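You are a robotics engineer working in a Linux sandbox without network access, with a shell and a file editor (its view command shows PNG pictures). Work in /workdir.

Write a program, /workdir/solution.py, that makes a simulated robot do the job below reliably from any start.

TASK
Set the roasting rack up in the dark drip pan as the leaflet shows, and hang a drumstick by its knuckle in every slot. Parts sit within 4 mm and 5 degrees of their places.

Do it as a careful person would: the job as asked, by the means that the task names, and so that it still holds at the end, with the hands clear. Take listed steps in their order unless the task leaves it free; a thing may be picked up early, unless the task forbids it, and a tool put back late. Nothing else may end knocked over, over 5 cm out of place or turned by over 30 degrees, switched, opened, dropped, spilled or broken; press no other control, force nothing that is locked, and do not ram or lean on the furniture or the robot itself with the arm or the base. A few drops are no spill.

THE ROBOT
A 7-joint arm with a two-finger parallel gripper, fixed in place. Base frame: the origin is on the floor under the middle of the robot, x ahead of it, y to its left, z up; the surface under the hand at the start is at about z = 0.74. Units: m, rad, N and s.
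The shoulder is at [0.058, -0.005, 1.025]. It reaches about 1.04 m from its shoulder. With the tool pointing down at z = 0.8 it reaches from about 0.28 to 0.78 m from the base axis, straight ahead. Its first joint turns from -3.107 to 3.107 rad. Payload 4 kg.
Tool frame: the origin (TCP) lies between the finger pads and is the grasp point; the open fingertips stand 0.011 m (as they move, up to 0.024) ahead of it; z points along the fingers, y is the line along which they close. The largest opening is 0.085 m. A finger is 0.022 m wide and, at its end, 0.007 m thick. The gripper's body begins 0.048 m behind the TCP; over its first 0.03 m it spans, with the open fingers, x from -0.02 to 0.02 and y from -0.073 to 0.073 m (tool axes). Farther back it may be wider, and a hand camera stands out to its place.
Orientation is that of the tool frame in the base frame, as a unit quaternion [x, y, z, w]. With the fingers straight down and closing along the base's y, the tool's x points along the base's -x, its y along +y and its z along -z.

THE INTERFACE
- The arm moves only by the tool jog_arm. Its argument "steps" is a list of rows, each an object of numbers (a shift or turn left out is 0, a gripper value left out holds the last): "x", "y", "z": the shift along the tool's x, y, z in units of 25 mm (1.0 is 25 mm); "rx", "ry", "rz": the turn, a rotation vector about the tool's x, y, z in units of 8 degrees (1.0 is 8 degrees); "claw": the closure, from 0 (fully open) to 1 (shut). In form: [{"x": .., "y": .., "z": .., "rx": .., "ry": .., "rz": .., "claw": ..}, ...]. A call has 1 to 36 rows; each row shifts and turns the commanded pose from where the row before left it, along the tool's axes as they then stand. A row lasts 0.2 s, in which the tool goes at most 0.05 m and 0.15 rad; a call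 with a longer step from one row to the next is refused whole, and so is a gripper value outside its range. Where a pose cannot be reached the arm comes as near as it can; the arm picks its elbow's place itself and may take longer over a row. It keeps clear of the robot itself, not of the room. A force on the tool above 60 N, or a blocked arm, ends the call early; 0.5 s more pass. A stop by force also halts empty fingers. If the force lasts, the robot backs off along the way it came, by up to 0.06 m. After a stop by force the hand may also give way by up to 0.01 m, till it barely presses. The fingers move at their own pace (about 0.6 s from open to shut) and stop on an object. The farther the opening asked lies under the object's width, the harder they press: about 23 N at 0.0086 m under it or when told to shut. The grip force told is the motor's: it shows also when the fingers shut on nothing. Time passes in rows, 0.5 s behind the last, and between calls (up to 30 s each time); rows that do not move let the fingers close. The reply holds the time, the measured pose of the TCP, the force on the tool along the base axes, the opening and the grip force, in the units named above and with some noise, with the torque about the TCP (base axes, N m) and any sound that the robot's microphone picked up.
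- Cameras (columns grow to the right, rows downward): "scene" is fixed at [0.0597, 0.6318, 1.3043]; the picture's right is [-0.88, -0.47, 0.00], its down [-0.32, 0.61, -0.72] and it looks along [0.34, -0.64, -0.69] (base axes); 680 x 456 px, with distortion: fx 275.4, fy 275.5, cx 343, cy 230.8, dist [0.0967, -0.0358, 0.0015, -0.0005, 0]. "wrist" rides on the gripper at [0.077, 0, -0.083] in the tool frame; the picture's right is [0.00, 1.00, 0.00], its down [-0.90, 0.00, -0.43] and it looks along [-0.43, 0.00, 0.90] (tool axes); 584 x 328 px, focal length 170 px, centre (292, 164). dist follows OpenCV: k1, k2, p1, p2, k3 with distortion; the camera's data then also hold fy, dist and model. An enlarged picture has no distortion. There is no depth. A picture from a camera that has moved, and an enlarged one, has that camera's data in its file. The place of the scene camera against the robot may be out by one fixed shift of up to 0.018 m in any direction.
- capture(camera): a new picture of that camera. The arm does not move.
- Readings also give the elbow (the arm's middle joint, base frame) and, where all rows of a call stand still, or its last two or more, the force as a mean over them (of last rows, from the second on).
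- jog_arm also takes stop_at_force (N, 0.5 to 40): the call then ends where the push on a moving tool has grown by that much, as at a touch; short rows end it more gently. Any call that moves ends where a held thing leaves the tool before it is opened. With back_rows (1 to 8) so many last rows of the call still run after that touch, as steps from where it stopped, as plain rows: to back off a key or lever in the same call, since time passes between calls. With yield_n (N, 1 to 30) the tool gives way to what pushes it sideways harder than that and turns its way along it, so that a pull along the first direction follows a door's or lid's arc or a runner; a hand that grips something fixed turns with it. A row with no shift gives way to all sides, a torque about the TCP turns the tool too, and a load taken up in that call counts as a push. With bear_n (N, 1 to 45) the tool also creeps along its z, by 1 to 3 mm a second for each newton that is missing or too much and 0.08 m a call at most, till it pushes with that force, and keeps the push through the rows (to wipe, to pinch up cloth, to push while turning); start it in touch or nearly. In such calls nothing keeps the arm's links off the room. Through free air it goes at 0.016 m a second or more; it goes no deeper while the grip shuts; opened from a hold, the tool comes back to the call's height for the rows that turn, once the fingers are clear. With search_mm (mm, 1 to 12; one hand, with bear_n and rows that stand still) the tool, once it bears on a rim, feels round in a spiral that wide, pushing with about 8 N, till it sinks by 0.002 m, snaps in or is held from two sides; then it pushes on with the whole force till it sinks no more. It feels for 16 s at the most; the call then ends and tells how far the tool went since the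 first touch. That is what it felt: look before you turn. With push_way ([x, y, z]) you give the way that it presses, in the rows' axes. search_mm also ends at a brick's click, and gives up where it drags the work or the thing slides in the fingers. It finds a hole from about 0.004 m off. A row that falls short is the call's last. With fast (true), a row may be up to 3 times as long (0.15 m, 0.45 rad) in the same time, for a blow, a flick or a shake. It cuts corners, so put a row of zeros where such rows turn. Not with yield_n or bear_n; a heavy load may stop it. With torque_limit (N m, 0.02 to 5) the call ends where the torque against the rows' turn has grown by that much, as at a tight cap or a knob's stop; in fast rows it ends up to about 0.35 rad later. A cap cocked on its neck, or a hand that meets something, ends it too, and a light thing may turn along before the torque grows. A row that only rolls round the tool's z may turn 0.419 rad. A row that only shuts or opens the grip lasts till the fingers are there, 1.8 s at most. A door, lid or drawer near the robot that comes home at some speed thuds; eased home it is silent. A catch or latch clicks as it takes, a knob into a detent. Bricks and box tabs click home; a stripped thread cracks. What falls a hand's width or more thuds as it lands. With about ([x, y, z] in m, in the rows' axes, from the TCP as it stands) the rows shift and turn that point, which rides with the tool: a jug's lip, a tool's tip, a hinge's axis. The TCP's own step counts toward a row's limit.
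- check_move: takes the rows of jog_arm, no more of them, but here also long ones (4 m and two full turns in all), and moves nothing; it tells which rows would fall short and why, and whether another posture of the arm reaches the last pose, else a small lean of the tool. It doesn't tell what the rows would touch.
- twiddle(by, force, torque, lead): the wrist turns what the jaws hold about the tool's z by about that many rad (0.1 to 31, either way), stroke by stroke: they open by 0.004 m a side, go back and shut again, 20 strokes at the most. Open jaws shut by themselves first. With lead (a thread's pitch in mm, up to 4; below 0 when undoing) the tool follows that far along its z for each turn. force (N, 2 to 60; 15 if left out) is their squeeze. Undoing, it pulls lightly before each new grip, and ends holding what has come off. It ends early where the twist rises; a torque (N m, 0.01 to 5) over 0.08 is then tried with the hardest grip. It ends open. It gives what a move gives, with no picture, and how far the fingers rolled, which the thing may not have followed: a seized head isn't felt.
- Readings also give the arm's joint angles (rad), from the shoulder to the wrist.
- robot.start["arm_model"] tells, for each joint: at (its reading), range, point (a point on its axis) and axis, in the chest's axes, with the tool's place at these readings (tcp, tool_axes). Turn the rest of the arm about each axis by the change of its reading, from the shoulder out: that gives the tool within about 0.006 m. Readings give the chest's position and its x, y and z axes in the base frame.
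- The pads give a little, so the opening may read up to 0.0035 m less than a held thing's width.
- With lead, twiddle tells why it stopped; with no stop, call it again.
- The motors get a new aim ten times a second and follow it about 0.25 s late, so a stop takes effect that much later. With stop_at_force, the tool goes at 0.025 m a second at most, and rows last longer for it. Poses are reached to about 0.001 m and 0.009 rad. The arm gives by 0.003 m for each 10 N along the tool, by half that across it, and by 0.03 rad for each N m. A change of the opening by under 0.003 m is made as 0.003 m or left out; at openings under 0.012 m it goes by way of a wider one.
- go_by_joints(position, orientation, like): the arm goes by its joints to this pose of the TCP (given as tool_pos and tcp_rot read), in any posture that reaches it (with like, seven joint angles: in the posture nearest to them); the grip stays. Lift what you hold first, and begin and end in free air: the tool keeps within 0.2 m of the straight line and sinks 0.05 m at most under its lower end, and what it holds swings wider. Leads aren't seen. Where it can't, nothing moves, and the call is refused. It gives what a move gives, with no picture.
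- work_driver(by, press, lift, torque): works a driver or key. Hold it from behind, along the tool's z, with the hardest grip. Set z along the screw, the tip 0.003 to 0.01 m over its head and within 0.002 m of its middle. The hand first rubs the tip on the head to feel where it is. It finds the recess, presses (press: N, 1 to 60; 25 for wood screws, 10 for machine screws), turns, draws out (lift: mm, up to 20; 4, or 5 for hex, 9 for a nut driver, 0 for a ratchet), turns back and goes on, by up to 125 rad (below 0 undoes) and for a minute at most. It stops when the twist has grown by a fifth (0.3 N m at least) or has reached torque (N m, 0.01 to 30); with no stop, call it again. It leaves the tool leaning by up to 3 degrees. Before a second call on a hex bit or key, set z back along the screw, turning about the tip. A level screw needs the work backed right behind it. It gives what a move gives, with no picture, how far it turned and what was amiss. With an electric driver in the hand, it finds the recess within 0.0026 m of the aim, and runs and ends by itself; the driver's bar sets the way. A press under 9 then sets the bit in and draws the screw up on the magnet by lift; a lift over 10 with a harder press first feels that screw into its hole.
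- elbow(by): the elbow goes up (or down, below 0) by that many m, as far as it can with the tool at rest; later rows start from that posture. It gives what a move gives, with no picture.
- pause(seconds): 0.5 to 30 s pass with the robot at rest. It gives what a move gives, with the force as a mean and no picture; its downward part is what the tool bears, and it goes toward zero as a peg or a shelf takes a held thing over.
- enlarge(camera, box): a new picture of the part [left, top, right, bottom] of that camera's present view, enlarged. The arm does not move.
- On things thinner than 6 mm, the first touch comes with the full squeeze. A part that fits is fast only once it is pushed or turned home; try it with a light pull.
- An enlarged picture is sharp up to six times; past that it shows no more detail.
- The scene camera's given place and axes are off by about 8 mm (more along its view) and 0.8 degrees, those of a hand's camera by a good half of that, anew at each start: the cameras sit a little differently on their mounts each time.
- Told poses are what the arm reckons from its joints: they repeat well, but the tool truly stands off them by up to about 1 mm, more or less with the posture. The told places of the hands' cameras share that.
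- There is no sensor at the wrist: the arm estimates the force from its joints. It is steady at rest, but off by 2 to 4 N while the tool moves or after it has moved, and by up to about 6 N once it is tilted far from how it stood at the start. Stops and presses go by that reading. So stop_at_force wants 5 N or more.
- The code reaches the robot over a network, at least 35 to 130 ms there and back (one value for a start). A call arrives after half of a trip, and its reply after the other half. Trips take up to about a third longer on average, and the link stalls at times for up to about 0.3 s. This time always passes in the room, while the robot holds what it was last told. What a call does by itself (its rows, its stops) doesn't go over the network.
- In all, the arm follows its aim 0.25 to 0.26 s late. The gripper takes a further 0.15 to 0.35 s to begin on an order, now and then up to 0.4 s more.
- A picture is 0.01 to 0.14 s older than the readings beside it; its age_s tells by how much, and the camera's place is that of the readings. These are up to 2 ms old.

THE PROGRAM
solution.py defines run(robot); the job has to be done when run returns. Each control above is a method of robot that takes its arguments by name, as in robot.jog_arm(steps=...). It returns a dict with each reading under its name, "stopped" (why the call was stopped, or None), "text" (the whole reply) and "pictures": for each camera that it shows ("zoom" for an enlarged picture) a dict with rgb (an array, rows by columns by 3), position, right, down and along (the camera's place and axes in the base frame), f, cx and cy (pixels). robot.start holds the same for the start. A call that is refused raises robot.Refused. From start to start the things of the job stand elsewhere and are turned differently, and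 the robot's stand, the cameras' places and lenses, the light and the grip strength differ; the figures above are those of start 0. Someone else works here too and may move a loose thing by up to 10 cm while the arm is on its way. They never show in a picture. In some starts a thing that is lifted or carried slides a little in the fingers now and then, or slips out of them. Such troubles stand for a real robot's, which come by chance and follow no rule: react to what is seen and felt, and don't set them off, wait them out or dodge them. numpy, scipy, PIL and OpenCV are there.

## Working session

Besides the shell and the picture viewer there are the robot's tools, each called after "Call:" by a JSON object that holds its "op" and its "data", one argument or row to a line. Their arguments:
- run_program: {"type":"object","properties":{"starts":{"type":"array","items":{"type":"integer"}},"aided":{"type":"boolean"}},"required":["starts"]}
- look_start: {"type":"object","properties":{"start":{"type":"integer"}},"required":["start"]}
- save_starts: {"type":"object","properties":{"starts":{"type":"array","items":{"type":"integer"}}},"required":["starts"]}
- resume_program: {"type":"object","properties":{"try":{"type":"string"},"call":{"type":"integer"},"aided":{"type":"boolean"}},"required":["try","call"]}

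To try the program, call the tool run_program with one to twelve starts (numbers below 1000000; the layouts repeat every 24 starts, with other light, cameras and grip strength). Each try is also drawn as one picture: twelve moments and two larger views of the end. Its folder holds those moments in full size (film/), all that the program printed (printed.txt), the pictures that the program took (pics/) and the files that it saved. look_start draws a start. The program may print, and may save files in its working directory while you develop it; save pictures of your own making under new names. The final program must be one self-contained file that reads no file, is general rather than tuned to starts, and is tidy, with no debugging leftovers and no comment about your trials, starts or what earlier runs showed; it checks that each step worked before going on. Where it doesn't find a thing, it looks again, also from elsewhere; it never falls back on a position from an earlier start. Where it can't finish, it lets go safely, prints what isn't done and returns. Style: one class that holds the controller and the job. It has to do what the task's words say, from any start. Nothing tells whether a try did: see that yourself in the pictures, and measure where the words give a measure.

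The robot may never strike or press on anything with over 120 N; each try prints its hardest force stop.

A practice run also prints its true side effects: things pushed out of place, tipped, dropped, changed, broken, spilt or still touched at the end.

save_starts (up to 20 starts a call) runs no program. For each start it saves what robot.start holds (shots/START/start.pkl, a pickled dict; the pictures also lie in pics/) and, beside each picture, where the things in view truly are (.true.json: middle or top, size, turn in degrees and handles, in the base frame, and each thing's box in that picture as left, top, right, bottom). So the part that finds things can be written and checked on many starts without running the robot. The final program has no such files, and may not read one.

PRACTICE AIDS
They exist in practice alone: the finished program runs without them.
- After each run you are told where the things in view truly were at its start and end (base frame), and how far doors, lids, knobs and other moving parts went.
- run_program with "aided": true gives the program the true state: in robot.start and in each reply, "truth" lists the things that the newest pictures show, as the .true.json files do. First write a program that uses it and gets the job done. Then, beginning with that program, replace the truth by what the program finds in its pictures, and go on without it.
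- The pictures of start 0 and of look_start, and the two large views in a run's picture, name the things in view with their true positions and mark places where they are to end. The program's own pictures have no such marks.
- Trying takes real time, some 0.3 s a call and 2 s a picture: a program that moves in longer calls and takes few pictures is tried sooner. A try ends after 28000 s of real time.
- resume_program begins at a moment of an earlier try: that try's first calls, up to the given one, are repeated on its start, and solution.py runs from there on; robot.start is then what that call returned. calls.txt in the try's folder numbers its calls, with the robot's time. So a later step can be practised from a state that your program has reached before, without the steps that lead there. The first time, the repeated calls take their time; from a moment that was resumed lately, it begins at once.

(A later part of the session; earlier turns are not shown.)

```bash
cd /workdir; sed -n 260,560p dev/job.py
```

```text
        hand = [carry(self.tool, [(x, *point) for x in span for point in outline]) for outline, span in hand_parts(self.width)[:12]]
        return make_view(reply["pictures"][name], self.mount, hand)

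    def face(self, target, distance, yaw=0, lean=0):
        """Brings the camera over a target, turned and leaning about as asked. Tells whether there is such a place."""
        for more_yaw, more_lean in itertools.product((0, 15, -15, 30, -30), (0, 10, -10, 20, -20)):
            eye = target @ turn(UP, yaw + more_yaw) @ turn(X, lean + more_lean) @ shift(0, 0, distance) @ turn(X, 165)
            tool = eye @ inv(self.camera)
            if posture(self.arm, [tool])[1] > 0.12 and clearance(self.room(), carry(tool, hand_points(self.width))) > 0.03:
                self.travel(tool)
                return True
        return False

    def views(self, target, distance, points=None, yaw=0):
        """Views of a target, each from another place."""
        for more_yaw, lean, farther in ((0, 0, 0), (45, 15, 0.03), (-45, 15, 0.03), (0, -15, 0.08)):
            if self.face(target, distance + farther, yaw + more_yaw, lean):
                yield self.look(points)

    def search_pan(self, view, region, half):
        """The pan, with its y away from the robot, or None."""
        outward = np.degrees(np.arctan2(region[1, 3], region[0, 3]))
        guesses = search(view, RIM, shift(0, 0, BOARD), region, half, np.arange(outward - 180, outward, 3), count=3)
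        pan, score = best_fit([view], RIM, guesses, (8, 8, 0, 0, 0, 2), WIDE_REACHES)
        return pan if score > 0.4 and colour_at(view, carry(pan, SOCKETS * (0.8, 0.6, 0))).max() < 130 else None

    def survey(self):
        """Finds the pan, and by it how the hand's camera sits on its mount."""
        ahead = shift(0.5, 0.15, BOARD)
        scene = make_view(self.robot.capture(camera="scene")["pictures"]["scene"])
        rough = self.search_pan(scene, ahead, (0.3, 0.4))
        for view in self.views(ahead @ turn(UP, -70) if rough is None else rough, 0.42):
            pan = self.search_pan(view, ahead, (0.3, 0.4))
            if pan is not None and fit_pan([self.look(carry(pan, 1.2 * corners(*PAN_BOX)))], pan, loose=1.0)[2] >= 3:
                break
        else:
            raise RuntimeError("the pan isn't in sight")
        self.board = self.pan = pan
        views, sides = [], []
        for x, distance, yaw in ((0.2, 0.36, 0), (0, 0.24, 80), (0, 0.42, 0), (0, 0.24, -80), (-0.24, 0.36, 0)):
            self.face(pan @ shift(x), distance, yaw)
            views.append(self.look(carry(pan, corners(*PAN_BOX))))
            if x:
                sides.append(self.look())
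        mount = self.mount
        for _ in range(2):
            pan, change, count = fit_pan(views, pan, loose=1.0)
            mount = mount @ change
            for view in views + sides:
                view.pose = view.told @ mount
        if count < 14:
            raise RuntimeError("the views of the pan disagree")
        self.board, self.pan, self.mount = pan, pan, mount
        for view in sides:
            self.spot_sticks(view)

    def spot_pan(self, view):
        """Follows the pan, which may have moved. Tells whether the view shows it."""
        pan, score = fit([view], RIM, self.pan, (8, 8, 0, 0, 0, 2), WIDE_REACHES)
        if score < 0.65:
            pan = self.search_pan(view, self.pan, (0.15, 0.15))
        if pan is None:
            return False
        self.pan = fit_pan([view], pan if pan[:3, 1] @ self.pan[:3, 1] > 0 else pan @ turn(UP, 180))[0]
        return score >= 0.65

    def find_rack(self):
        """Looks where the pan is and which frames stand in it. Those that were set there have to."""
        standing = {}
        for view in self.views(self.pan, 0.33, carry(self.pan, corners((-0.07, -0.14, 0), (0.07, 0.14, 0.13))), yaw=80):
            if self.spot_pan(view):
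                fits = {end: self.fit_frame(view, self.pan @ shift(0, end * 0.122, 0.004)) for end in (1, -1)}
                standing.update({end: inv(self.pan) @ frame for end, (frame, score) in fits.items() if score > 0.55})
                self.frames.update(standing)
                if len(standing) == len(self.frames):
                    return
        self.frames = standing
        raise RuntimeError("the pan or a frame in it isn't in sight")

    @staticmethod
    def fit_frame(view, feet):
        return best_fit([view], FRAME, [feet @ turn(X, lean) for lean in (-2, 0, 2)], (0.7, 0.7, 0, 1.5, 0, 0.3), REACHES[2:])

    def spot_stand(self, view):
        """Follows the stand and the frames in it. Tells whether the view shows it."""
        stand, score = (None, 0) if self.stand is None else fit([view], STAND, self.stand, (5, 5, 0, 0, 0, 3))
        if score < 0.6:
            guesses = search(view, STAND, self.board @ shift(0, 0, 0.03), self.board, (0.5, 0.2), np.arange(-45, 45, 3), count=2)
            stand, score = best_fit([view], STAND, guesses, (5, 5, 0, 0, 0, 3))
        if score >= 0.6:
            places = [stand @ shift(0, y, -0.025) for y in (0.04, -0.04)]
            self.stand, self.spare_frames = stand, [frame for frame in places if self.fit_frame(view, frame)[1] > 0.55]
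        return score >= 0.6

    def find_fallen_frame(self):
        """Looks for a frame that has fallen, first where it left the hand, then closely at it. Gives its pose, or None."""
        standing = [carry(T, FRAME_BODY) for T in self.spare_frames + self.seated()]
        lying = [self.board @ shift(0, 0, z) @ turn(X, pitch) @ shift(0, 0, -0.08)
                 for z, pitch in ((0.008, 90), (0.02, 110), (0.02, 70), (0.04, 90))]
        places = [pose(np.r_[self.parted_at[:2, 3], BOARD], UP, self.board[:3, 0]), self.board @ shift(0.3), self.board @ shift(-0.1)]
        for view in (view for place in places for view in self.views(place, 0.33, yaw=40)):
            hide(view, standing)
            guesses = [T for F in lying for T in search(view, BARE_FRAME, F, self.board, (0.6, 0.3), np.arange(0, 360, 5))]
            guesses = [T for F in guesses for T in tilted(F, FRAME_MIDDLE, (0, -12, 12), (0, -20, 20))]
            frame, score = best_fit([view], BARE_FRAME, guesses, (5, 8, 5, 8, 5, 8), (0.01, *REACHES[:4]))
            self.spot_sticks(view)
            if score > 0.68:
                middle = pose(carry(frame, FRAME_MIDDLE), UP, self.board[:3, 0])
                views = list(self.views(middle, 0.22, carry(middle, corners((-0.08, -0.08, 0), (0.08, 0.08, 0)))))
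                for tilt, reaches in ((12, WIDE_REACHES), (4, REACHES), (0, REACHES)):
                    guesses = tilted(frame, FRAME_MIDDLE, {0, -tilt, tilt}, {0, -tilt, tilt})
                    frame, score = best_fit(views, BARE_FRAME, guesses, (10, 15, 10, 10, 10, 10), reaches)
                if score > 0.4:
                    return frame
        return None

    def spot_plate(self, view):
        """Finds the plate where it lies: on the board, or else on other things. Tells whether the view shows it."""
        spread = (8, 8, 10, 6, 6, 4)
        plate, score = (None, 0) if self.plate is None else fit([view], PLATE, self.plate, spread, WIDE_REACHES)
        for heights, tilts in (((0.003,), (0, 7, -7)), ((0.025, 0.05, 0.085, 0.13), (0, 15, -15, 30, -30))):
            if score < 0.7:
                flat = [self.board @ shift(0, 0, z) for z in heights]
                guesses = [T for F in flat for T in search(view, PLATE, F, self.board, (0.6, 0.25), np.arange(0, 180, 3), 2, 0.004)]
                guesses = [T for F in guesses for T in tilted(F, (0, 0, 0), tilts[:3], tilts)]
                plate, score = best_fit([view], PLATE, guesses, spread, WIDE_REACHES)
        plate, score = fit([view], PLATE, plate, spread)
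        if score >= 0.62:
            self.plate = plate
        return score >= 0.62

    def spot_sticks(self, view):
        """Brings the list of lying drumsticks up to date where the view shows them."""
        def in_view(stick, share):
            return shows(view, carry(stick, SKIN)) > share and gap(stick, view.pose)[0] < 0.48

        found, axis, ground = [], np.outer(np.linspace(-0.03, 0.05, 9), UP), self.ground()
        hide(view, [carry(self.board @ LEAFLET[0], corners(*LEAFLET[1:]))] + [carry(T, SKIN) for T in self.hanging()])
        if self.built:
            hide(view, [carry(self.plate, corners(*box)) for box in PLATE_BOXES])
        for stick in self.lying + search(view, STICKS[0], self.board @ LYING, self.board, (0.5, 0.22), np.arange(0, 360, 6), 14, 0.004):
            if is_flesh(view, carry(stick, axis)):
                guesses = [settled(stick, ground) @ turn(Y, yaw) for yaw in (0, 12, -12, 180)]
                stick = best_fit([view], BRIGHT_STICK, guesses, (12, 0, 8, 0, 12, 0), (0.02, 0.015, 0.01, 0.007))[0]
                stick, score = fit_stick(view, [settled(stick, ground), guesses[0]], (4, 0.5, 4, 1, 5, 0), (0.008, 0.005, 0.004))
                if score > 0.7 and in_view(stick, 0.65) and is_flesh(view, carry(stick, axis)):
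                    found.append((score, stick))
        unseen = [T for T in self.lying if not in_view(T, 0.9) or all(is_flesh(view, carry(T, part)) for part in np.split(axis, 3))]
        self.lying = []
        for stick in [stick for _, stick in sorted(found, key=lambda item: -item[0])] + unseen:
            if clearance(SimpleNamespace(boxes=[], sticks=self.lying), carry(stick, axis)) > 0.002:
                self.lying.append(stick)

    def follow_plate(self, view):
        """Follows the plate on its frames, and with it the whole rack. Tells whether the view shows it."""
        hide(view, [carry(self.plate @ T, corners((-0.012, -0.012, -0.004), (0.012, 0.012, 0.004))) for T in self.hung.values()])
        plate, score = best_fit([view], PLATE, around(self.plate), (3, 3, 1, 0, 0, 1), REACHES[2:])
        if score < 0.62:
            far = search(view, PLATE, self.plate, self.plate, (0.12, 0.12), np.arange(-45, 46, 3), 2, 0.004)
            plate, score = best_fit([view], PLATE, [plate, *around(*far)], (3, 3, 1, 0, 0, 1), REACHES[2:])
        distance = gap(plate, self.plate)[0]
        if score < (0.45 if distance < 0.005 else 0.65):
            return False
        plate[2, 3] = self.plate[2, 3]
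        if distance > 0.005:
            self.pan = plate @ inv(self.plate) @ self.pan
        self.plate = plate
        return True

    # ------------------------------------------------------------ the rack

    def set_frame(self, end):
        if end not in self.frames:
            if not self.held:
                self.pick_frame(end)
            self.seat_frame(end)
        self.find_rack()

    def pick_frame(self, end):
        """Takes a frame: one that has fallen first, else one from the stand."""
        views = self.views(self.board @ shift(0.22), 0.36)
        all_there = any(self.spot_stand(view) and len(self.spare_frames) + len(self.frames) >= 2 for view in views)
        fallen = None if all_there else self.find_fallen_frame()
        self.spare_frames += [] if fallen is None else [fallen]
        frame, hold = self.plan_frame(end, self.spare_frames if fallen is None else [fallen])
        grasp, stand = frame @ hold.grasp, self.stand
        self.grip(hold.opening)
        self.travel(grasp @ shift(0, 0, -0.07), grasp, moved(grasp, 0.05 * UP))
        if fallen is None:
            still = self.spot_stand(self.look(carry(stand, corners((-0.06, -0.06, -0.03), (0.06, 0.06, 0.11)))))
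            frame = self.stand @ inv(stand) @ frame
        else:
            still = fit([self.look()], BARE_FRAME, frame, (2, 2, 2, 2, 2, 2), REACHES[1:])[1] > 0.4
        if not still or gap(frame @ hold.grasp, grasp)[0] > 0.012:
            raise RuntimeError("the frame isn't where it was")
        grasp, self.way_out = frame @ hold.grasp, self.tool
        self.go(grasp @ shift(0, 0, -0.045))
        self.jog(grasp @ shift(0, 0, hold.beyond), step=0.015, stop_at_force=8)
        depth = (inv(grasp) @ self.tool)[2, 3]
        if depth < -0.006:
            raise RuntimeError("something is in the fingers' way")
        self.take(self.tool @ inv(hold.grasp @ shift(0, 0, depth)), FRAME_BODY, 0, hold.widths)
        self.spare_frames = [T for T in self.spare_frames if gap(T, frame)[0] > 0.02]
        self.way_out = moved(self.tool, (0.045 if fallen is None else 0.1) * UP)
        self.back_out()
        if not hold.merit:
            self.held.home = self.pan @ FRAME_LAID
            self.put_down(0.13)
            raise RuntimeError("it lay badly and has been laid down anew")

    def plan_frame(self, end, frames):
        """Which of these frames to take and how, so that the hand has room and reach both there and in the pan."""
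        plans = []
        for (rank, hold), frame, yaw in itertools.product(enumerate(FRAME_HOLDS), frames, (0, 180)):
            places = frame @ turn(UP, yaw), self.pan @ (shift(0, end * 0.122, 0.004) if hold.merit else FRAME_LAID)
            ways = [[moved(T, 0.05 * UP), T, T @ shift(0, 0, -0.03), T @ shift(0, 0, -0.07)] for T in (P @ hold.grasp for P in places)]
            margin = min(posture(self.arm, way)[1] for way in ways)
            if margin > 0.03:
                room, hand = self.room(without=frame), hand_points(hold.opening)
                tips, rest = (swept(points, ways[0] + ways[1]) for points in (hand, hand[hand[:, 2] < -0.03]))
                free = clearance(SimpleNamespace(boxes=[], sticks=room.sticks), tips)
                if clearance(room, tips) > -0.004 and clearance(room, rest) > 0.004:
                    plans.append((1000 * min(free, 0.002) + 60 * min(margin, 0.12) + hold.merit - 0.01 * rank, places[0], hold))
        if not plans:
            raise RuntimeError("no frame is in reach")
        return max(plans, key=lambda plan: plan[0])[1:]

    def seat_frame(self, end):
        for x, y in ((0, 0), (0, 0), (0.003, 0), (-0.003, 0), (0, 0.004), (0, -0.004)):
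            self.hold_over_pan(end)
            seat = self.pan @ shift(x, y + end * 0.122, 0.004)
            down = seat @ self.held.grasp
            self.jog(moved(down, 0.045 * UP), moved(down, 0.034 * UP))
            self.way_out = moved(down, 0.045 * UP)
            self.go(moved(down, 0.032 * UP))
            self.jog(moved(down, -0.005 * UP), step=0.005, stop_at_force=10)
            if self.tool[2, 3] < down[2, 3] + 0.008:
                self.release(self.width + 0.02)
                self.frames[end], self.way_out = inv(self.pan) @ seat, self.tool @ shift(0, 0, -0.07)
                self.back_out()
                return
            self.back_out()
        raise RuntimeError("the legs don't go into the sockets")

    def hold_over_pan(self, end):
        """Brings the frame to where its feet show well. Looks at it, and whether the pan has stayed."""
        seat = shift(0, end * 0.122)
        over = shift(0, 0, 0.06) @ (seat if self.width > EDGEWISE else shift(-0.043, 0.02))
        for last in (False, True):
            self.travel(self.pan @ over @ self.held.grasp, self.pan @ seat @ self.held.grasp)
            self.measure_frame()
            view = self.look()
            hide(view, [carry(self.tool @ inv(self.held.grasp), corners(*box)) for box in FRAME_BOXES])
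            seen, score = fit([view], RIM, self.pan, (3, 3, 0, 0, 0, 0.5))
            if last or score > 0.5 and gap(seen, self.pan)[0] < 0.003:
                return
            self.find_rack()

    def measure_frame(self):
        """Looks how the frame sits in the fingers."""
        frame = self.tool @ inv(self.held.grasp)
        if self.width > EDGEWISE:
            thing, box, spread = FRAME_FEET, ((-0.05, -0.015, -0.005), (0.05, 0.015, 0.03)), (3, 3, 0.3, 0.2, 0.2, 3)
            slid = [frame @ shift(0.003 * x, 0.003 * y) @ turn(UP, 4 * yaw)
                    for x in range(-2, 3) for y in range(-3, 4) for yaw in range(-2, 3)]
        else:
            thing, box, spread = FRAME_END, ((-0.06, -0.01, -0.035), (-0.045, 0.01, 0.125)), (2, 0.5, 1, 0.2, 1, 0)
            slid = [frame @ shift(0, 0, 0.11 - drop) @ turn(Y, pitch) @ shift(0, 0, -0.11)
                    for drop in np.arange(0, 0.037, 0.002) for pitch in (0, -1.5, 1.5, -3, 3, -5, 5, -7, 7, -9, 9, -12, 12)]
        view = self.look(carry(frame, corners(*box)))
        view.free[2:-2, 2:-2] = 1
        frame, score = best_fit([view], thing, slid, spread, (0.003, 0.002, 0.001, 0.0007))
        if score > 0.45:
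            self.held.grasp = inv(frame) @ self.tool

    def set_plate(self):
        if len(self.frames) < 2:
            raise RuntimeError("a frame is missing")
        self.grip(0.04)
        self.pick_plate()
        self.seat_plate()
        self.centre_plate()

    def pick_plate(self):
        if not any(self.spot_plate(view) for x in (-0.33, -0.1, 0.2) for view in self.views(self.board @ shift(x), 0.38)):
            raise RuntimeError("the plate isn't in sight")
        for _ in range(3):
            expected = self.plate
            grasps = [expected @ turn(UP, yaw) @ PLATE_GRASP for yaw in (0, 180)]
            grasp = max(grasps, key=lambda T: min(posture(self.arm, [moved(T, 0.13 * UP), T])[1], 0.3) + 0.1 * T[:3, 0] @ self.pan[:3, 1])
            self.plate = expected = grasp @ inv(PLATE_GRASP)
            self.travel(moved(grasp, 0.13 * UP), grasp)
            if not self.spot_plate(self.look()):
                raise RuntimeError("the plate isn't where it was")
            distance, angle = gap(self.plate, expected)
            if distance < 0.015 and angle < 8:
                break
        else:
            raise RuntimeError("the plate doesn't stay in place")
        grasp, self.way_out = self.plate @ PLATE_GRASP, moved(self.plate @ PLATE_GRASP, 0.07 * UP)
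        self.go(moved(grasp, 0.04 * self.plate[:3, 2]))
```

```bash
cd /workdir; sed -n 560,830p dev/job.py
```

```text
        self.go(moved(grasp, 0.04 * self.plate[:3, 2]))
        self.go(grasp, stop_at_force=10)
        self.take(self.plate, PLATE.outline(UP)[0], 0, (0.009, 0.015))
        self.plate = None
        self.back_out()

    def seat_plate(self):
        pins = np.mean([carry(frame, (0, 0, 0.133))[1] for frame in self.frames.values()])
        for x, y in ((0, 0), (0, 0), (0, 0.003), (0, -0.003), (0.002, 0), (-0.002, 0)):
            seats = [self.pan @ shift(x, y + pins) @ PLATE_SEAT @ turn(UP, yaw) for yaw in (0, 180)]
            seat = max(seats, key=lambda T: min(posture(self.arm, [T @ PLATE_GRASP])[1], 0.3) + 0.1 * T[:3, 1] @ self.pan[:3, 1])
            self.measure_plate()
            self.travel(moved(seat @ self.held.grasp, 0.05 * UP), seat @ self.held.grasp)
            self.measure_plate()
            down = seat @ self.held.grasp
            self.go(moved(down, 0.02 * UP))
            self.way_out = moved(down, 0.05 * UP)
            touched = self.jog(moved(down, 0.015 * UP), moved(down, -0.008 * UP), step=0.005, stop_at_force=10)
            self.measure_plate()
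            plate = inv(seat) @ self.tool @ inv(self.held.grasp)
            if touched and carry(plate, corners(*PLATE_BOXES[0]))[:, 2].max() < 0.006:
                self.plate = seat
                self.release(0.03)
                self.back_out()
                return
            self.back_out()
        raise RuntimeError("the plate doesn't go onto the pins")

    def measure_plate(self):
        """Looks how the plate sits in the fingers."""
        plate = self.tool @ inv(self.held.grasp)
        slid = [plate @ shift(0, 0, 0.012 - drop) @ turn(X, pitch) @ shift(0, 0, -0.012) for drop in (0, 0.005) for pitch in (0, -4, 4, -9, 9)]
        plate, score = best_fit([self.look()], PLATE, slid, (1, 3, 3, 3, 1, 1))
        if score < 0.5:
            raise RuntimeError("the plate doesn't show in the fingers")
        self.held.grasp = inv(plate) @ self.tool

    def check_plate(self):
        """Looks at the plate from both sides, and gives its shift and turn from its place on the pan."""
        views = []
        for yaw in (-70, 70):
            self.face(self.pan @ shift(0, 0, 0.06), 0.32, yaw, 30)
            hidden = [carry(self.plate, corners(*PLATE_BOXES[0]))] + [carry(T, SKIN) for T in self.room().sticks]
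            views.append(self.look(carry(self.pan, corners((-0.085, -0.1425, 0), (0.085, 0.1425, 0.13)))))
        plate, score = best_fit(views, PLATE, around(self.plate), (3, 3, 3, 2, 2, 2), REACHES[1:4])
        for view in views:
            hide(view, hidden)
        pan, pan_score = best_fit(views, RIM, around(self.pan), (5, 5, 0, 0, 0, 2), REACHES[1:])
        if pan_score < 0.5:
            raise RuntimeError("the pan isn't where it was")
        self.pan = pan
        off = untwist(inv(self.pan @ PLATE_SEAT) @ (plate if plate[:3, 1] @ self.pan[:3, 1] > 0 else plate @ turn(UP, 180)))
        if score < 0.5 or abs(off[2]) > 0.004 or np.degrees(np.abs(off[3:]).max()) > 2:
            raise RuntimeError("the plate doesn't sit on the frames")
        self.plate = self.pan @ PLATE_SEAT @ twist(off * (1, 1, 0, 0, 0, 1))
        return off

    def centre_plate(self):
        """Shifts the plate to the middle of the play that it has on the frames."""
        for leeway in (0.0012, 0.0016, 0.002, 0.003):
            off = self.check_plate()
            if abs(off[1]) < leeway:
                return
            handle = self.plate @ shift(0, 0, 0.008) @ turn(UP, 90)
            self.nudge(handle, moved(handle, -off[1] * self.plate[:3, 1]), 0.022, 0.008)
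        raise RuntimeError("the plate doesn't stay in the middle")

    def nudge(self, tips, goal, opening, pinch):
        """Pinches from above, across the y of a pose, what stands there between the fingertips, and brings it to a goal."""
        grasps = [shift(0, 0, finger_tip(pinch)) @ pose((0, 0, 0), -UP, way * X) for way in (1, -1)]
        grasp = max(grasps, key=lambda T: posture(self.arm, [moved(tips @ T, 0.04 * UP), tips @ T, goal @ T])[1])
        self.grip(opening)
        self.travel(moved(tips @ grasp, 0.04 * UP), tips @ grasp, goal @ grasp)
        self.way_out = self.tool
        self.go(moved(tips @ grasp, 0.02 * UP))
        self.go(tips @ grasp, step=0.01, stop_at_force=6)
        self.grip(pinch)
        self.jog(goal @ grasp, step=0.003)
        self.grip(opening)
        self.way_out = moved(self.tool, 0.04 * UP)
        self.back_out()

    # ------------------------------------------------------------ the drumsticks

    def fill(self, side):
        """Hangs a drumstick in each slot of a side. Tells whether those that hang are set right."""
        for _ in range(3):
            for y in SLOTS:
                self.attempt("a drumstick", self.hang, side, y)
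            right = [self.attempt("a knuckle", self.set_knuckle, side, y, tries=2) for y in SLOTS if (side, y) in self.hung]
            if all((side, y) in self.hung for y in SLOTS):
                break
        return all(right)

    def hang(self, side, y):
        if (side, y) in self.hung:
            return
        self.pick_stick(side)
        plan, grasp = self.aim_at_slot(side, y), self.held.grasp
        self.go(moved(plan.down, 0.04 * plan.outward + 0.005 * UP))
        self.way_out = moved(plan.down, 0.06 * plan.outward + 0.005 * UP)
        self.go(moved(plan.down, 0.005 * UP), step=0.01, stop_at_force=7)
        self.measure_stick(self.look())
        slid = (self.tool @ inv(self.held.grasp) @ KNUCKLE_AT - self.tool @ inv(grasp) @ KNUCKLE_AT)[:3, 3]
        if np.linalg.norm(slid) > 0.008:
            raise RuntimeError("it slid in the fingers")
        self.go(moved(plan.down, (0.001 - slid[2]) * UP))
        self.release(0.051)
        self.hung[side, y], self.way_out = inv(self.plate) @ plan.down @ inv(grasp) @ KNUCKLE_AT, self.tool @ HAND_BACK
        self.back_out()
        self.set_knuckle(side, y)

    def aim_at_slot(self, side, y):
        """Brings the held drumstick before a slot, and plans the hanging by a look at both from there."""
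        plan = self.plan_hang(side, y)
        for _ in range(3):
            self.travel(*plan.way)
            view, expected = self.look(), self.plate
            self.measure_stick(view)
            hide(view, [carry(self.tool @ inv(self.held.grasp), SKIN)])
            if not self.follow_plate(view) or gap(self.plate, expected)[0] > 0.015:
                raise RuntimeError("the plate isn't where it was")
            plan = self.plan_hang(side, y)
            if gap(plan.down, self.tool)[1] < 14 and all(nearest_posture(self.arm, T, self.joints) is not None for T in plan.way):
                return plan
        raise RuntimeError("it doesn't stay still in the fingers")

    def pick_stick(self, side):
        """Takes a drumstick and lifts it. One that can't be taken as the hanging needs is only brought into the open."""
        plan = None
        for _ in range(4):
            views = (view for x in (0.22, -0.22, 0.4, -0.4, 0) for view in self.views(self.board @ shift(side * x), 0.34))
            while len(self.lying) + len(self.hung) < 8 and (view := next(views, None)):
                self.spot_sticks(view)
            expected = self.plan_pick(side, plan)
            self.grip(expected.hold.opening)
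            self.travel(expected.over, expected.down)
            self.spot_sticks(self.look())
            plan = self.plan_pick(side, expected) if self.lying else None
            if plan and plan.hold is expected.hold and gap(plan.down, expected.down)[0] < 0.015 and gap(plan.down, expected.down)[1] < 15:
                break
        else:
            raise RuntimeError("the drumsticks don't stay in place")
        self.lying, self.way_out = [T for T in self.lying if T is not plan.stick], plan.over
        self.go(between(plan.over, plan.down, 0.5))
        self.go(plan.down, step=0.02, stop_at_force=10)
        self.take(plan.stick, SKIN, plan.hold.shut, plan.hold.widths)
        self.back_out()
        if not plan.handy:
            across = carry(inv(self.pan) @ self.tool @ inv(self.held.grasp), SKIN)[:, 0]
            way = np.sign(carry(inv(self.pan), self.tool[:3, 3])[0])
            self.go(moved(self.tool, way * max(0.11 - (way * across).min(), 0) * self.pan[:3, 0]), step=0.015)
            raise RuntimeError("it lay badly and has to be laid down anew")
        self.measure_stick(self.look())

    def plan_pick(self, side, earlier=None):
        """Which drumstick to take next, and how: if there is room, by its belly with the camera over its knuckle."""
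        def rank(choice):
            (x, y, _), handy = carry(inv(self.pan), choice[0][:3, 3]), choice[1]
            return earlier is None or gap(choice[0], earlier.stick)[0] > 0.03, abs(x) > 0.12, not handy, x * side < 0, -y

        ways = {True: list(itertools.product([BELLY], (0, 10, -10), [0], (8, 4, 0) if side > 0 else (4, 0))),
                False: list(itertools.product((BELLY, SHANK), (0, 20, -20, 40, -40), (0, 180), (0, -15, 15, -30, 30, -45, 40)))}
        for stick, handy in sorted(itertools.product(self.lying, ways), key=rank):
            room = self.room(without=stick)
            for hold, roll, flip, pitch in ways[handy]:
                down = stick @ hold.at @ turn(UP, roll) @ turn(Y, flip) @ turn(X, pitch) @ hold.grasp
                over, hand = moved(down, 0.08 * (UP if handy else -down[:3, 2])), hand_points(hold.opening)
                way = [between(over, down, part) for part in (0, 0.35, 0.7, 1)]
                if (clearance(room, swept(hand, way)) > 0.001 and clearance(room, swept(hand[hand[:, 2] < -0.03], way)) > 0.008
                        and posture(self.arm, [over, down])[1] > 0.1):
                    return SimpleNamespace(stick=stick, handy=handy, hold=hold, over=over, down=down)
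        self.lying = []
        raise RuntimeError("no drumstick is in reach")

    def measure_stick(self, view):
        """Looks how the drumstick sits in the fingers."""
        stick = self.tool @ inv(self.held.grasp)
        slid = [stick @ shift(0, -abs(pitch) / 6000) @ turn(X, pitch) for pitch in range(-56, 57, 8)]
        stick, score = fit_stick(view, slid, (1, 1.5, 2, 6, 1.5, 2), (0.006, 0.004, 0.003, 0.002, 0.002))
        if score < 0.5:
            raise RuntimeError("the drumstick doesn't show in the fingers")
        self.held.grasp = inv(stick) @ self.tool

    def plan_hang(self, side, y):
        """How to set the held knuckle on a slot, with the drumstick as upright as leaves room for the fingers to open."""
        room, open_room, hand = self.room(), self.room(without=self.plate), hand_points(0.051)
        outward, plans = side * self.plate[:3, 0], []
        for tilt, roll, lean in itertools.product((10, 13, 16, 19, 22, 26), range(-20, 51, 10), (0, -3, 3)):
            slot = self.plate @ shift(side * (KNUCKLE_X + 0.002 - tilt / 4000), y, KNUCKLE_Z) @ turn(X, lean) @ turn(UP, -90 * side)
            stick = slot @ turn(X, tilt) @ turn(UP, -side * roll) @ inv(KNUCKLE_AT)
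            down = stick @ self.held.grasp
            way = [moved(down, 0.06 * outward + 0.015 * UP), down, down @ HAND_BACK]
            margin = posture(self.arm, way)[1]
            if margin > 0.08:
                points = swept(hand, [down, moved(down, 0.03 * outward)])
                free = min(clearance(SimpleNamespace(boxes=room.boxes, sticks=self.lying), points), clearance(room, points) + 0.002,
                           clearance(open_room, swept(SKIN, [stick, moved(stick, 0.015 * outward)])))
                if free > 0.0015:
                    ease = 1000 * min(free, 0.004) + 20 * min(margin, 0.22) - 0.3 * tilt - 0.02 * abs(roll) - 0.15 * abs(lean)
                    ease -= 0.08 * min(gap(down, self.tool)[1], 30)
                    plans.append(SimpleNamespace(ease=ease, way=way, down=down, outward=outward))
        if not plans:
            raise RuntimeError("it can't be hung as it is held")
        return max(plans, key=lambda plan: plan.ease)

    def free_place(self):
        """The tool's pose that lays the held drumstick on the board, clear of the rest and best with its knuckle to the pan."""
        room, hand, plans = self.room(), hand_points(self.width + 0.014), []
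        others = SimpleNamespace(boxes=room.boxes[len(TOP_BOXES):], sticks=room.sticks)
        for side, x, y, yaw in itertools.product((-1, 1), (0.215, 0.3), np.arange(-0.11, 0.111, 0.01), (0, 60, -60, 180)):
            stick = self.board @ shift(side * x, y) @ turn(UP, yaw - 90 * side) @ LYING
            free = min(clearance(others, carry(stick, SKIN)), 0.02)
            plans.append((free - 0.02 * gap(stick, self.held.home)[0] - 0.004 * bool(yaw), stick @ self.held.grasp))
        for _, down in sorted(plans, key=lambda plan: -plan[0]):
            way = [moved(down, 0.06 * UP), down]
            if posture(self.arm, way)[1] > 0.08 and clearance(others, swept(hand, way)) > 0.001:
                return down
        return self.held.home @ self.held.grasp

    def find_knuckle(self, side, y):
        """Looks closely at a slot, and notes the pose of its knuckle in the plate's axes. Tells whether there is one."""
        slot = self.plate @ shift(side * KNUCKLE_X, y, KNUCKLE_Z)
        view = self.look(carry(slot, corners((-0.025, -0.02, 0), (0.025, 0.02, 0.008))))
        guesses = [slot @ shift(side * x) @ turn(UP, yaw) for x in np.arange(-0.008, 0.017, 0.004) for yaw in (0, 45, 90, 135)]
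        knuckle, score = best_fit([view], KNUCKLE, guesses, (2, 2, 0, 0, 0, 20), (0.004, 0.003, 0.002, 0.002))
        if score > 0.55:
            self.hung[side, y] = inv(self.plate) @ knuckle
        return score > 0.55

    def inspect(self):
        """Looks from above which slots have a knuckle. One that was there counts as gone once two views miss it."""
        unseen, looks = set(itertools.product((-1, 1), SLOTS)), 0
        for view in self.views(self.plate, 0.26, yaw=80):
            if self.follow_plate(view):
                unseen, looks = {slot for slot in unseen if not self.find_knuckle(*slot)}, looks + 1
                if looks == 2 or unseen.isdisjoint(self.hung):
                    break
        if not looks:
            raise RuntimeError("the plate isn't in sight")
        self.hung = {slot: knuckle for slot, knuckle in self.hung.items() if slot not in unseen}

    def set_knuckle(self, side, y):
        """Shifts and turns a knuckle by its flat sides till it lies along its slot, where the leaflet has it."""
        place = shift(side * KNUCKLE_X, y, 0.002)
        for leeway in (1, 1, 1, 1.5, 2):
            if not any(self.follow_plate(view) and self.find_knuckle(side, y) for view in self.views(self.plate @ place, 0.2)):
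                raise RuntimeError("no knuckle shows on the slot")
            knuckle = self.hung[side, y]
            yaw = (np.degrees(np.arctan2(knuckle[1, 0], knuckle[0, 0])) + 90 + 45 * side) % 180 - 90 - 45 * side
            if abs(knuckle[0, 3] - place[0, 3]) < 0.0014 * leeway and abs(yaw) < 1.2 + 1.3 * leeway:
                return
            tips = shift(knuckle[0, 3], y, 0.002) @ turn(UP, yaw)
            fingers = carry(tips, corners((-0.011, -0.027, 0.006), (0.011, 0.027, 0.02)))
            if abs(y) > 0.05 or (side * fingers[:, 0]).min() > 0.007:
                self.nudge(self.plate @ tips, self.plate @ place, 0.028, 0.017)
            else:
                self.nudge(self.plate @ shift(*tips[:3, 3]), self.plate @ place @ shift(side * 0.003), 0.037, 0.023)
        raise RuntimeError("it doesn't stay in its place")


def run(robot):
    RackBuilder(robot).build()
```

```bash
cd /workdir; cat dev/dry.py; cat dev/kv.py; cat dev/ky.py; cat dev/off.py; cat /tmp/v.py; cat dev/mk.py
```

```text
# dry.py [starts]: kinematics-only dry run with perfect seeing
import sys; A=sys.argv[1:]
exec(open('/workdir/dev/off.py').read())
import json,time
class Fake:
    class Refused(Exception): pass
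class Dry(RackBuilder):
    def __init__(s,k,pan=None):
        r=Fake(); r.start=pickle.load(open('/workdir/shots/%d/start.pkl'%k,'rb')); super().__init__(r)
        t=json.load(open(glob.glob('/workdir/shots/%d/**/*scene*.true.json'%k,recursive=True)[0])); t=t if isinstance(t,list) else t['things']
        P=truepose([x for x in t if x['name']=='dark drip pan'][0]); L=inv(P)@truepose([x for x in t if x['name']=='slotted steel plate'][0])
        s.P=P if pan is None else shift(*pan,BOARD)@turn(UP,-45.5); s.L=s.P@L; s.out=[]; s.where=''; s.sw=0; s.kn={}; s.ex={}; s.ns=0
    def note(s,m): s.out.append('%s:%s'%(s.where,m))
    def attempt(s,name,step,*a,tries=1):
        s.where=step.__name__+''.join('%+d'%(x*1000 if abs(x)<.5 else x) for x in a)
        try: step(*a); return True
        except RuntimeError as e: s.note(e); s.held=None; return 'drum' in name or 'knuck' in name
    def swing(s,q):
        d=np.abs(q-s.joints).max(); s.sw+=d; s.ns+=1
        if s.held and d>2: s.note('swing %.1f'%d)
        for p in np.linspace(s.joints,q,10):
            e=s.arm.lengths[0]*np.sin(p[1])*np.array([np.cos(p[0]),np.sin(p[0])]); m=np.linalg.norm(s.arm.shoulder[:2]+np.linspace(0,e,12)-MAST,axis=1).min()
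            if m<.085: s.note('mast %.3f'%m); break
            if s.held:
                c=carry(inv(s.P)@tool_at(s.arm,p)@inv(s.held.grasp),s.held.body.mean(0)); e=s.ex.setdefault(s.where,[0,0]); e[0]=min(e[0],c[1]); e[1]=max(e[1],c[2])
        s.joints=q; s.tool=tool_at(s.arm,q)
    def jog(s,*way,**k):
        for T in way:
            o,m=postures(s.arm,T); i=np.argmin(((o-s.joints)**2).sum(1)-10*np.minimum(m,.05))
            if m[i]<0 or np.abs(o[i]-s.joints).max()>(1.8 if not s.held else 1): s.note('jog m %.2f d %.1f'%(m[i],np.abs(o[i]-s.joints).max()))
            s.joints=o[i]; s.tool=T
        return 'touch' if k.get('stop_at_force') else None
    def let_go(s): pass
    def grip(s,w): s.width=w
    def take(s,thing,body,opening,widths): s.width=np.mean(widths); s.held=SimpleNamespace(grasp=inv(thing)@s.tool,body=body,least_width=0,home=thing)
    def look(s,*a): v=s.lens; v.pose=s.tool@s.camera; return v
    def survey(s):
        s.face(s.P,.42); s.board=s.pan=s.P
        for x,d,y in((0.2,0.36,0),(0,0.24,80),(0,0.42,0),(0,0.24,-80),(-0.24,0.36,0)): s.face(s.P@shift(x),d,y) or s.note('face')
        s.lying=[s.P@shift(side*.21,y)@turn(UP,-90*side+a)@LYING for side in(-1,1) for y,a in((-.113,3),(-.039,0),(.036,-5),(.113,0))]
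    def spot_pan(s,v): return True
    def fit_frame(s,v,f): return f,1
    def spot_stand(s,v):
        if s.stand is None: s.stand=s.P@shift(.35,.03,.03); s.spare_frames=[s.stand@shift(0,y,-.025) for y in(.04,-.04)]
        return True
    def spot_plate(s,v):
        if s.plate is None: s.plate=s.L
        return True
    def spot_sticks(s,v): pass
    def follow_plate(s,v): return True
    def measure_plate(s): pass
    def measure_frame(s): pass
    def find_rack(s): s.face(s.P,.33,80)
    def plan_frame(s,*a):
        f,h=super().plan_frame(*a); s.note('hold%d'%[x is h for x in FRAME_HOLDS].index(True)); return f,h
    def measure_stick(s,v): pass
    def find_knuckle(s,side,y):
        n=s.kn[side,y]=s.kn.get((side,y),0)+1; s.hung[side,y]=shift(side*.036,y,KNUCKLE_Z)@turn(UP,(-90*side+12*(-1)**int(y>0)) if n<2 else 0); return True
    def plan_hang(s,side,y):
        d=super().plan_hang(side,y); S=inv(s.plate)@d@inv(s.held.grasp); s.tilts=getattr(s,'tilts',{}); s.tilts[side,y]='%.0f/%.0f%s'%(np.degrees(np.arccos(S[2,2])),np.degrees(np.arcsin(S[1,1])),'f'*int(s.joints[5]<0)); return d
def fit(views,thing,T,*a): return T,1
def best_fit(views,thing,G,*a): return G[0],1
def fit_pan(views,T,**k): return T,np.eye(4),20
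def hide(*a): pass
_p=print
def print(*a): pass
for a in A:
    k,*pan=a.split(','); t=time.time(); s=Dry(int(k),tuple(map(float,pan)) or None); s.build(); _p(a,s.P[:2,3],'sw %.0f/%d'%(s.sw,s.ns),' '.join(getattr(s,'tilts',{}).values()),' '.join('%.0f/%.0f'%(100*a,100*b) for a,b in s.ex.values()),'%.0fs'%(time.time()-t),*s.out[:6],sep=' | ')
exec(open('/workdir/dev/off.py').read())
import os,time
def dataset():
  for d in sorted(sum([glob.glob('/workdir/runs/%s*/ex.pkl'%r) for r in sys.argv[1].split(',')],[])):
    D=pickle.load(open(d,'rb'))
    for k,n,T,sc in D['fits'][::1]:
      if n!='KNUCKLE' or sc<.55 or k%int(sys.argv[2])>1: continue
      v=V(D['pics'][k]); t=min([S_@KNUCKLE_AT for S_ in truth(v,'chicken drumstick')],key=lambda A:gap(A,T)[0])
      yield v,T,t,d.split('/')[-2],k
def K(radii,tint,step=0.002):
    radii=np.array(radii)/1000
    def o(eye):
        ring = carry(pose((0, 0, 0), eye / radii, X), np.c_[arc(1, 1, 0, 360, 37), np.zeros(37)])
        return trace(ring * radii, step)
    return shape(o,tint)
exec(open(sys.argv[3]).read()); R={}; ids=[]
for v,T,t,n,k in dataset():
    ids.append((n,k))
    for name,f in VAR.items():
        t0=time.time(); F,s=f(v,T); R.setdefault(name,[]).append((s,*er(t,F)[[0,1,5]],time.time()-t0))
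for name,r in R.items():
    r=np.array(r); e=r[:,3]; w=np.argsort(-abs(e))[:4]
    print('%-14s n%d score %.2f/%.2f yaw %.1f sd %.2f p95 %.1f max %.1f  xy sd %.2f %.2f t %.2f'%(name,len(r),r[:,0].min(),np.median(r[:,0]),e.mean(),e.std(),np.percentile(abs(e),95),abs(e).max(),r[:,1].std(),r[:,2].std(),r[:,4].mean()),[ids[i][0][-2:]+':%d'%ids[i][1] for i in w])
exec(open('/workdir/dev/off.py').read())
rows=[]
for d in sorted(sum([glob.glob('/workdir/runs/%s*/ex.pkl'%r) for r in sys.argv[1:]],[])):
  D=pickle.load(open(d,'rb')); P=None
  for k,n,T,sc in D['fits']:
    if n=='PLATE' and sc>.6: P=T
    if n!='KNUCKLE' or sc<.55: continue
    p=D['pics'][k]; v=V(p); ts=[S_@KNUCKLE_AT for S_ in truth(v,'chicken drumstick')]; t=min(ts,key=lambda A:gap(A,T)[0]); q=carry(inv(P),T[:3,3])
    rel=(np.degrees(np.arctan2(*(inv(P)@t)[1::-1,0]))+90)%180-90
    rows.append((gap(v.pose,T)[0]<.23,abs(rel)<15,sc,er(t,T)[5],er(t,T)[0],np.sign(q[0]),q[1]*1000,k,int(d.split('start')[1].split('/')[0]),int(d.split('runs/')[1][:3])))
R=np.array(rows); np.save('/tmp/R.npy',R)
for near in (1,0):
  for al in (1,0):
    r=R[(R[:,0]==near)&(R[:,1]==al)]
    if len(r): print('near',near,'aligned',al,len(r),'yaw err mean %.1f sd %.1f max %.1f'%(r[:,3].mean(),r[:,3].std(),abs(r[:,3]).max()))
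r=R[(R[:,0]==1)&(R[:,1]==1)]
for s in np.unique(r[:,8]): print(int(s),'sd %.1f'%np.sqrt((r[r[:,8]==s,3]**2).mean()),'score %.2f'%r[r[:,8]==s,2].mean(),end=' | ')
print(); print([(int(x[9]),int(x[8]),int(x[7]),round(float(x[3]))) for x in r[np.argsort(-abs(r[:,3]))[:14]]])
# offline: exec this; S(run, call) gives a RackBuilder with that saved state
__name__='x'; exec(open('/workdir/dev/see.py').read()); exec(open('/workdir/dev/job.py').read())
def S(D,call):
    s=RackBuilder.__new__(RackBuilder); s.__dict__.update(pickle.loads(D['states'][call])); s.held=None; s.tool=np.eye(4); s.width=.05; return s
def mk(radii,tint,reaches=(0.0012,0.0008,0.0005,0.0004)):
    k=K(radii,tint)
    return lambda v,T: best_fit([v],k,[T@shift(x,y)@turn(UP,a) for x in (0,-.0012,.0012) for y in (0,-.001,.001) for a in (-7,7)],(2,2,0,0,0,20),reaches)
VAR={'old':lambda v,T:(T,0),'none':mk((13.5,9.7,8.5),None),'bright':mk((13.5,9.7,8.5),(.58,.58,.58)),'green':mk((13.5,9.7,8.5),(.3,1,0)),'none13':mk((13.2,9.5,8.5),None),'none14':mk((13.8,10,8.5),None)}
# mk.py [log [RUN CALL CODE]]
import sys,pickle,glob
a=sys.argv[1:]; parts=['geo','shapes','vis','arm','job']+a[:1]
s=''.join(open('/workdir/dev/%s.py'%f).read().rstrip('\n').lstrip('\n')+'\n\n\n' for f in parts).rstrip('\n')+'\n'
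if len(a)==2: s+='CODE=%r\n'%open(a[1]).read()
elif len(a)>1:
    st=pickle.load(open(sorted(glob.glob('/workdir/runs/%s*/ex.pkl'%a[1]))[-1],'rb'))['states']
    if int(a[2]) not in st: print('states',list(st))
    s+='RESUME=%r\n'%((st[int(a[2])],int(a[2]),a[3]),)
open('/workdir/solution.py','w').write(s); compile(s,'solution.py','exec'); print(len(s.splitlines()),'lines')
```

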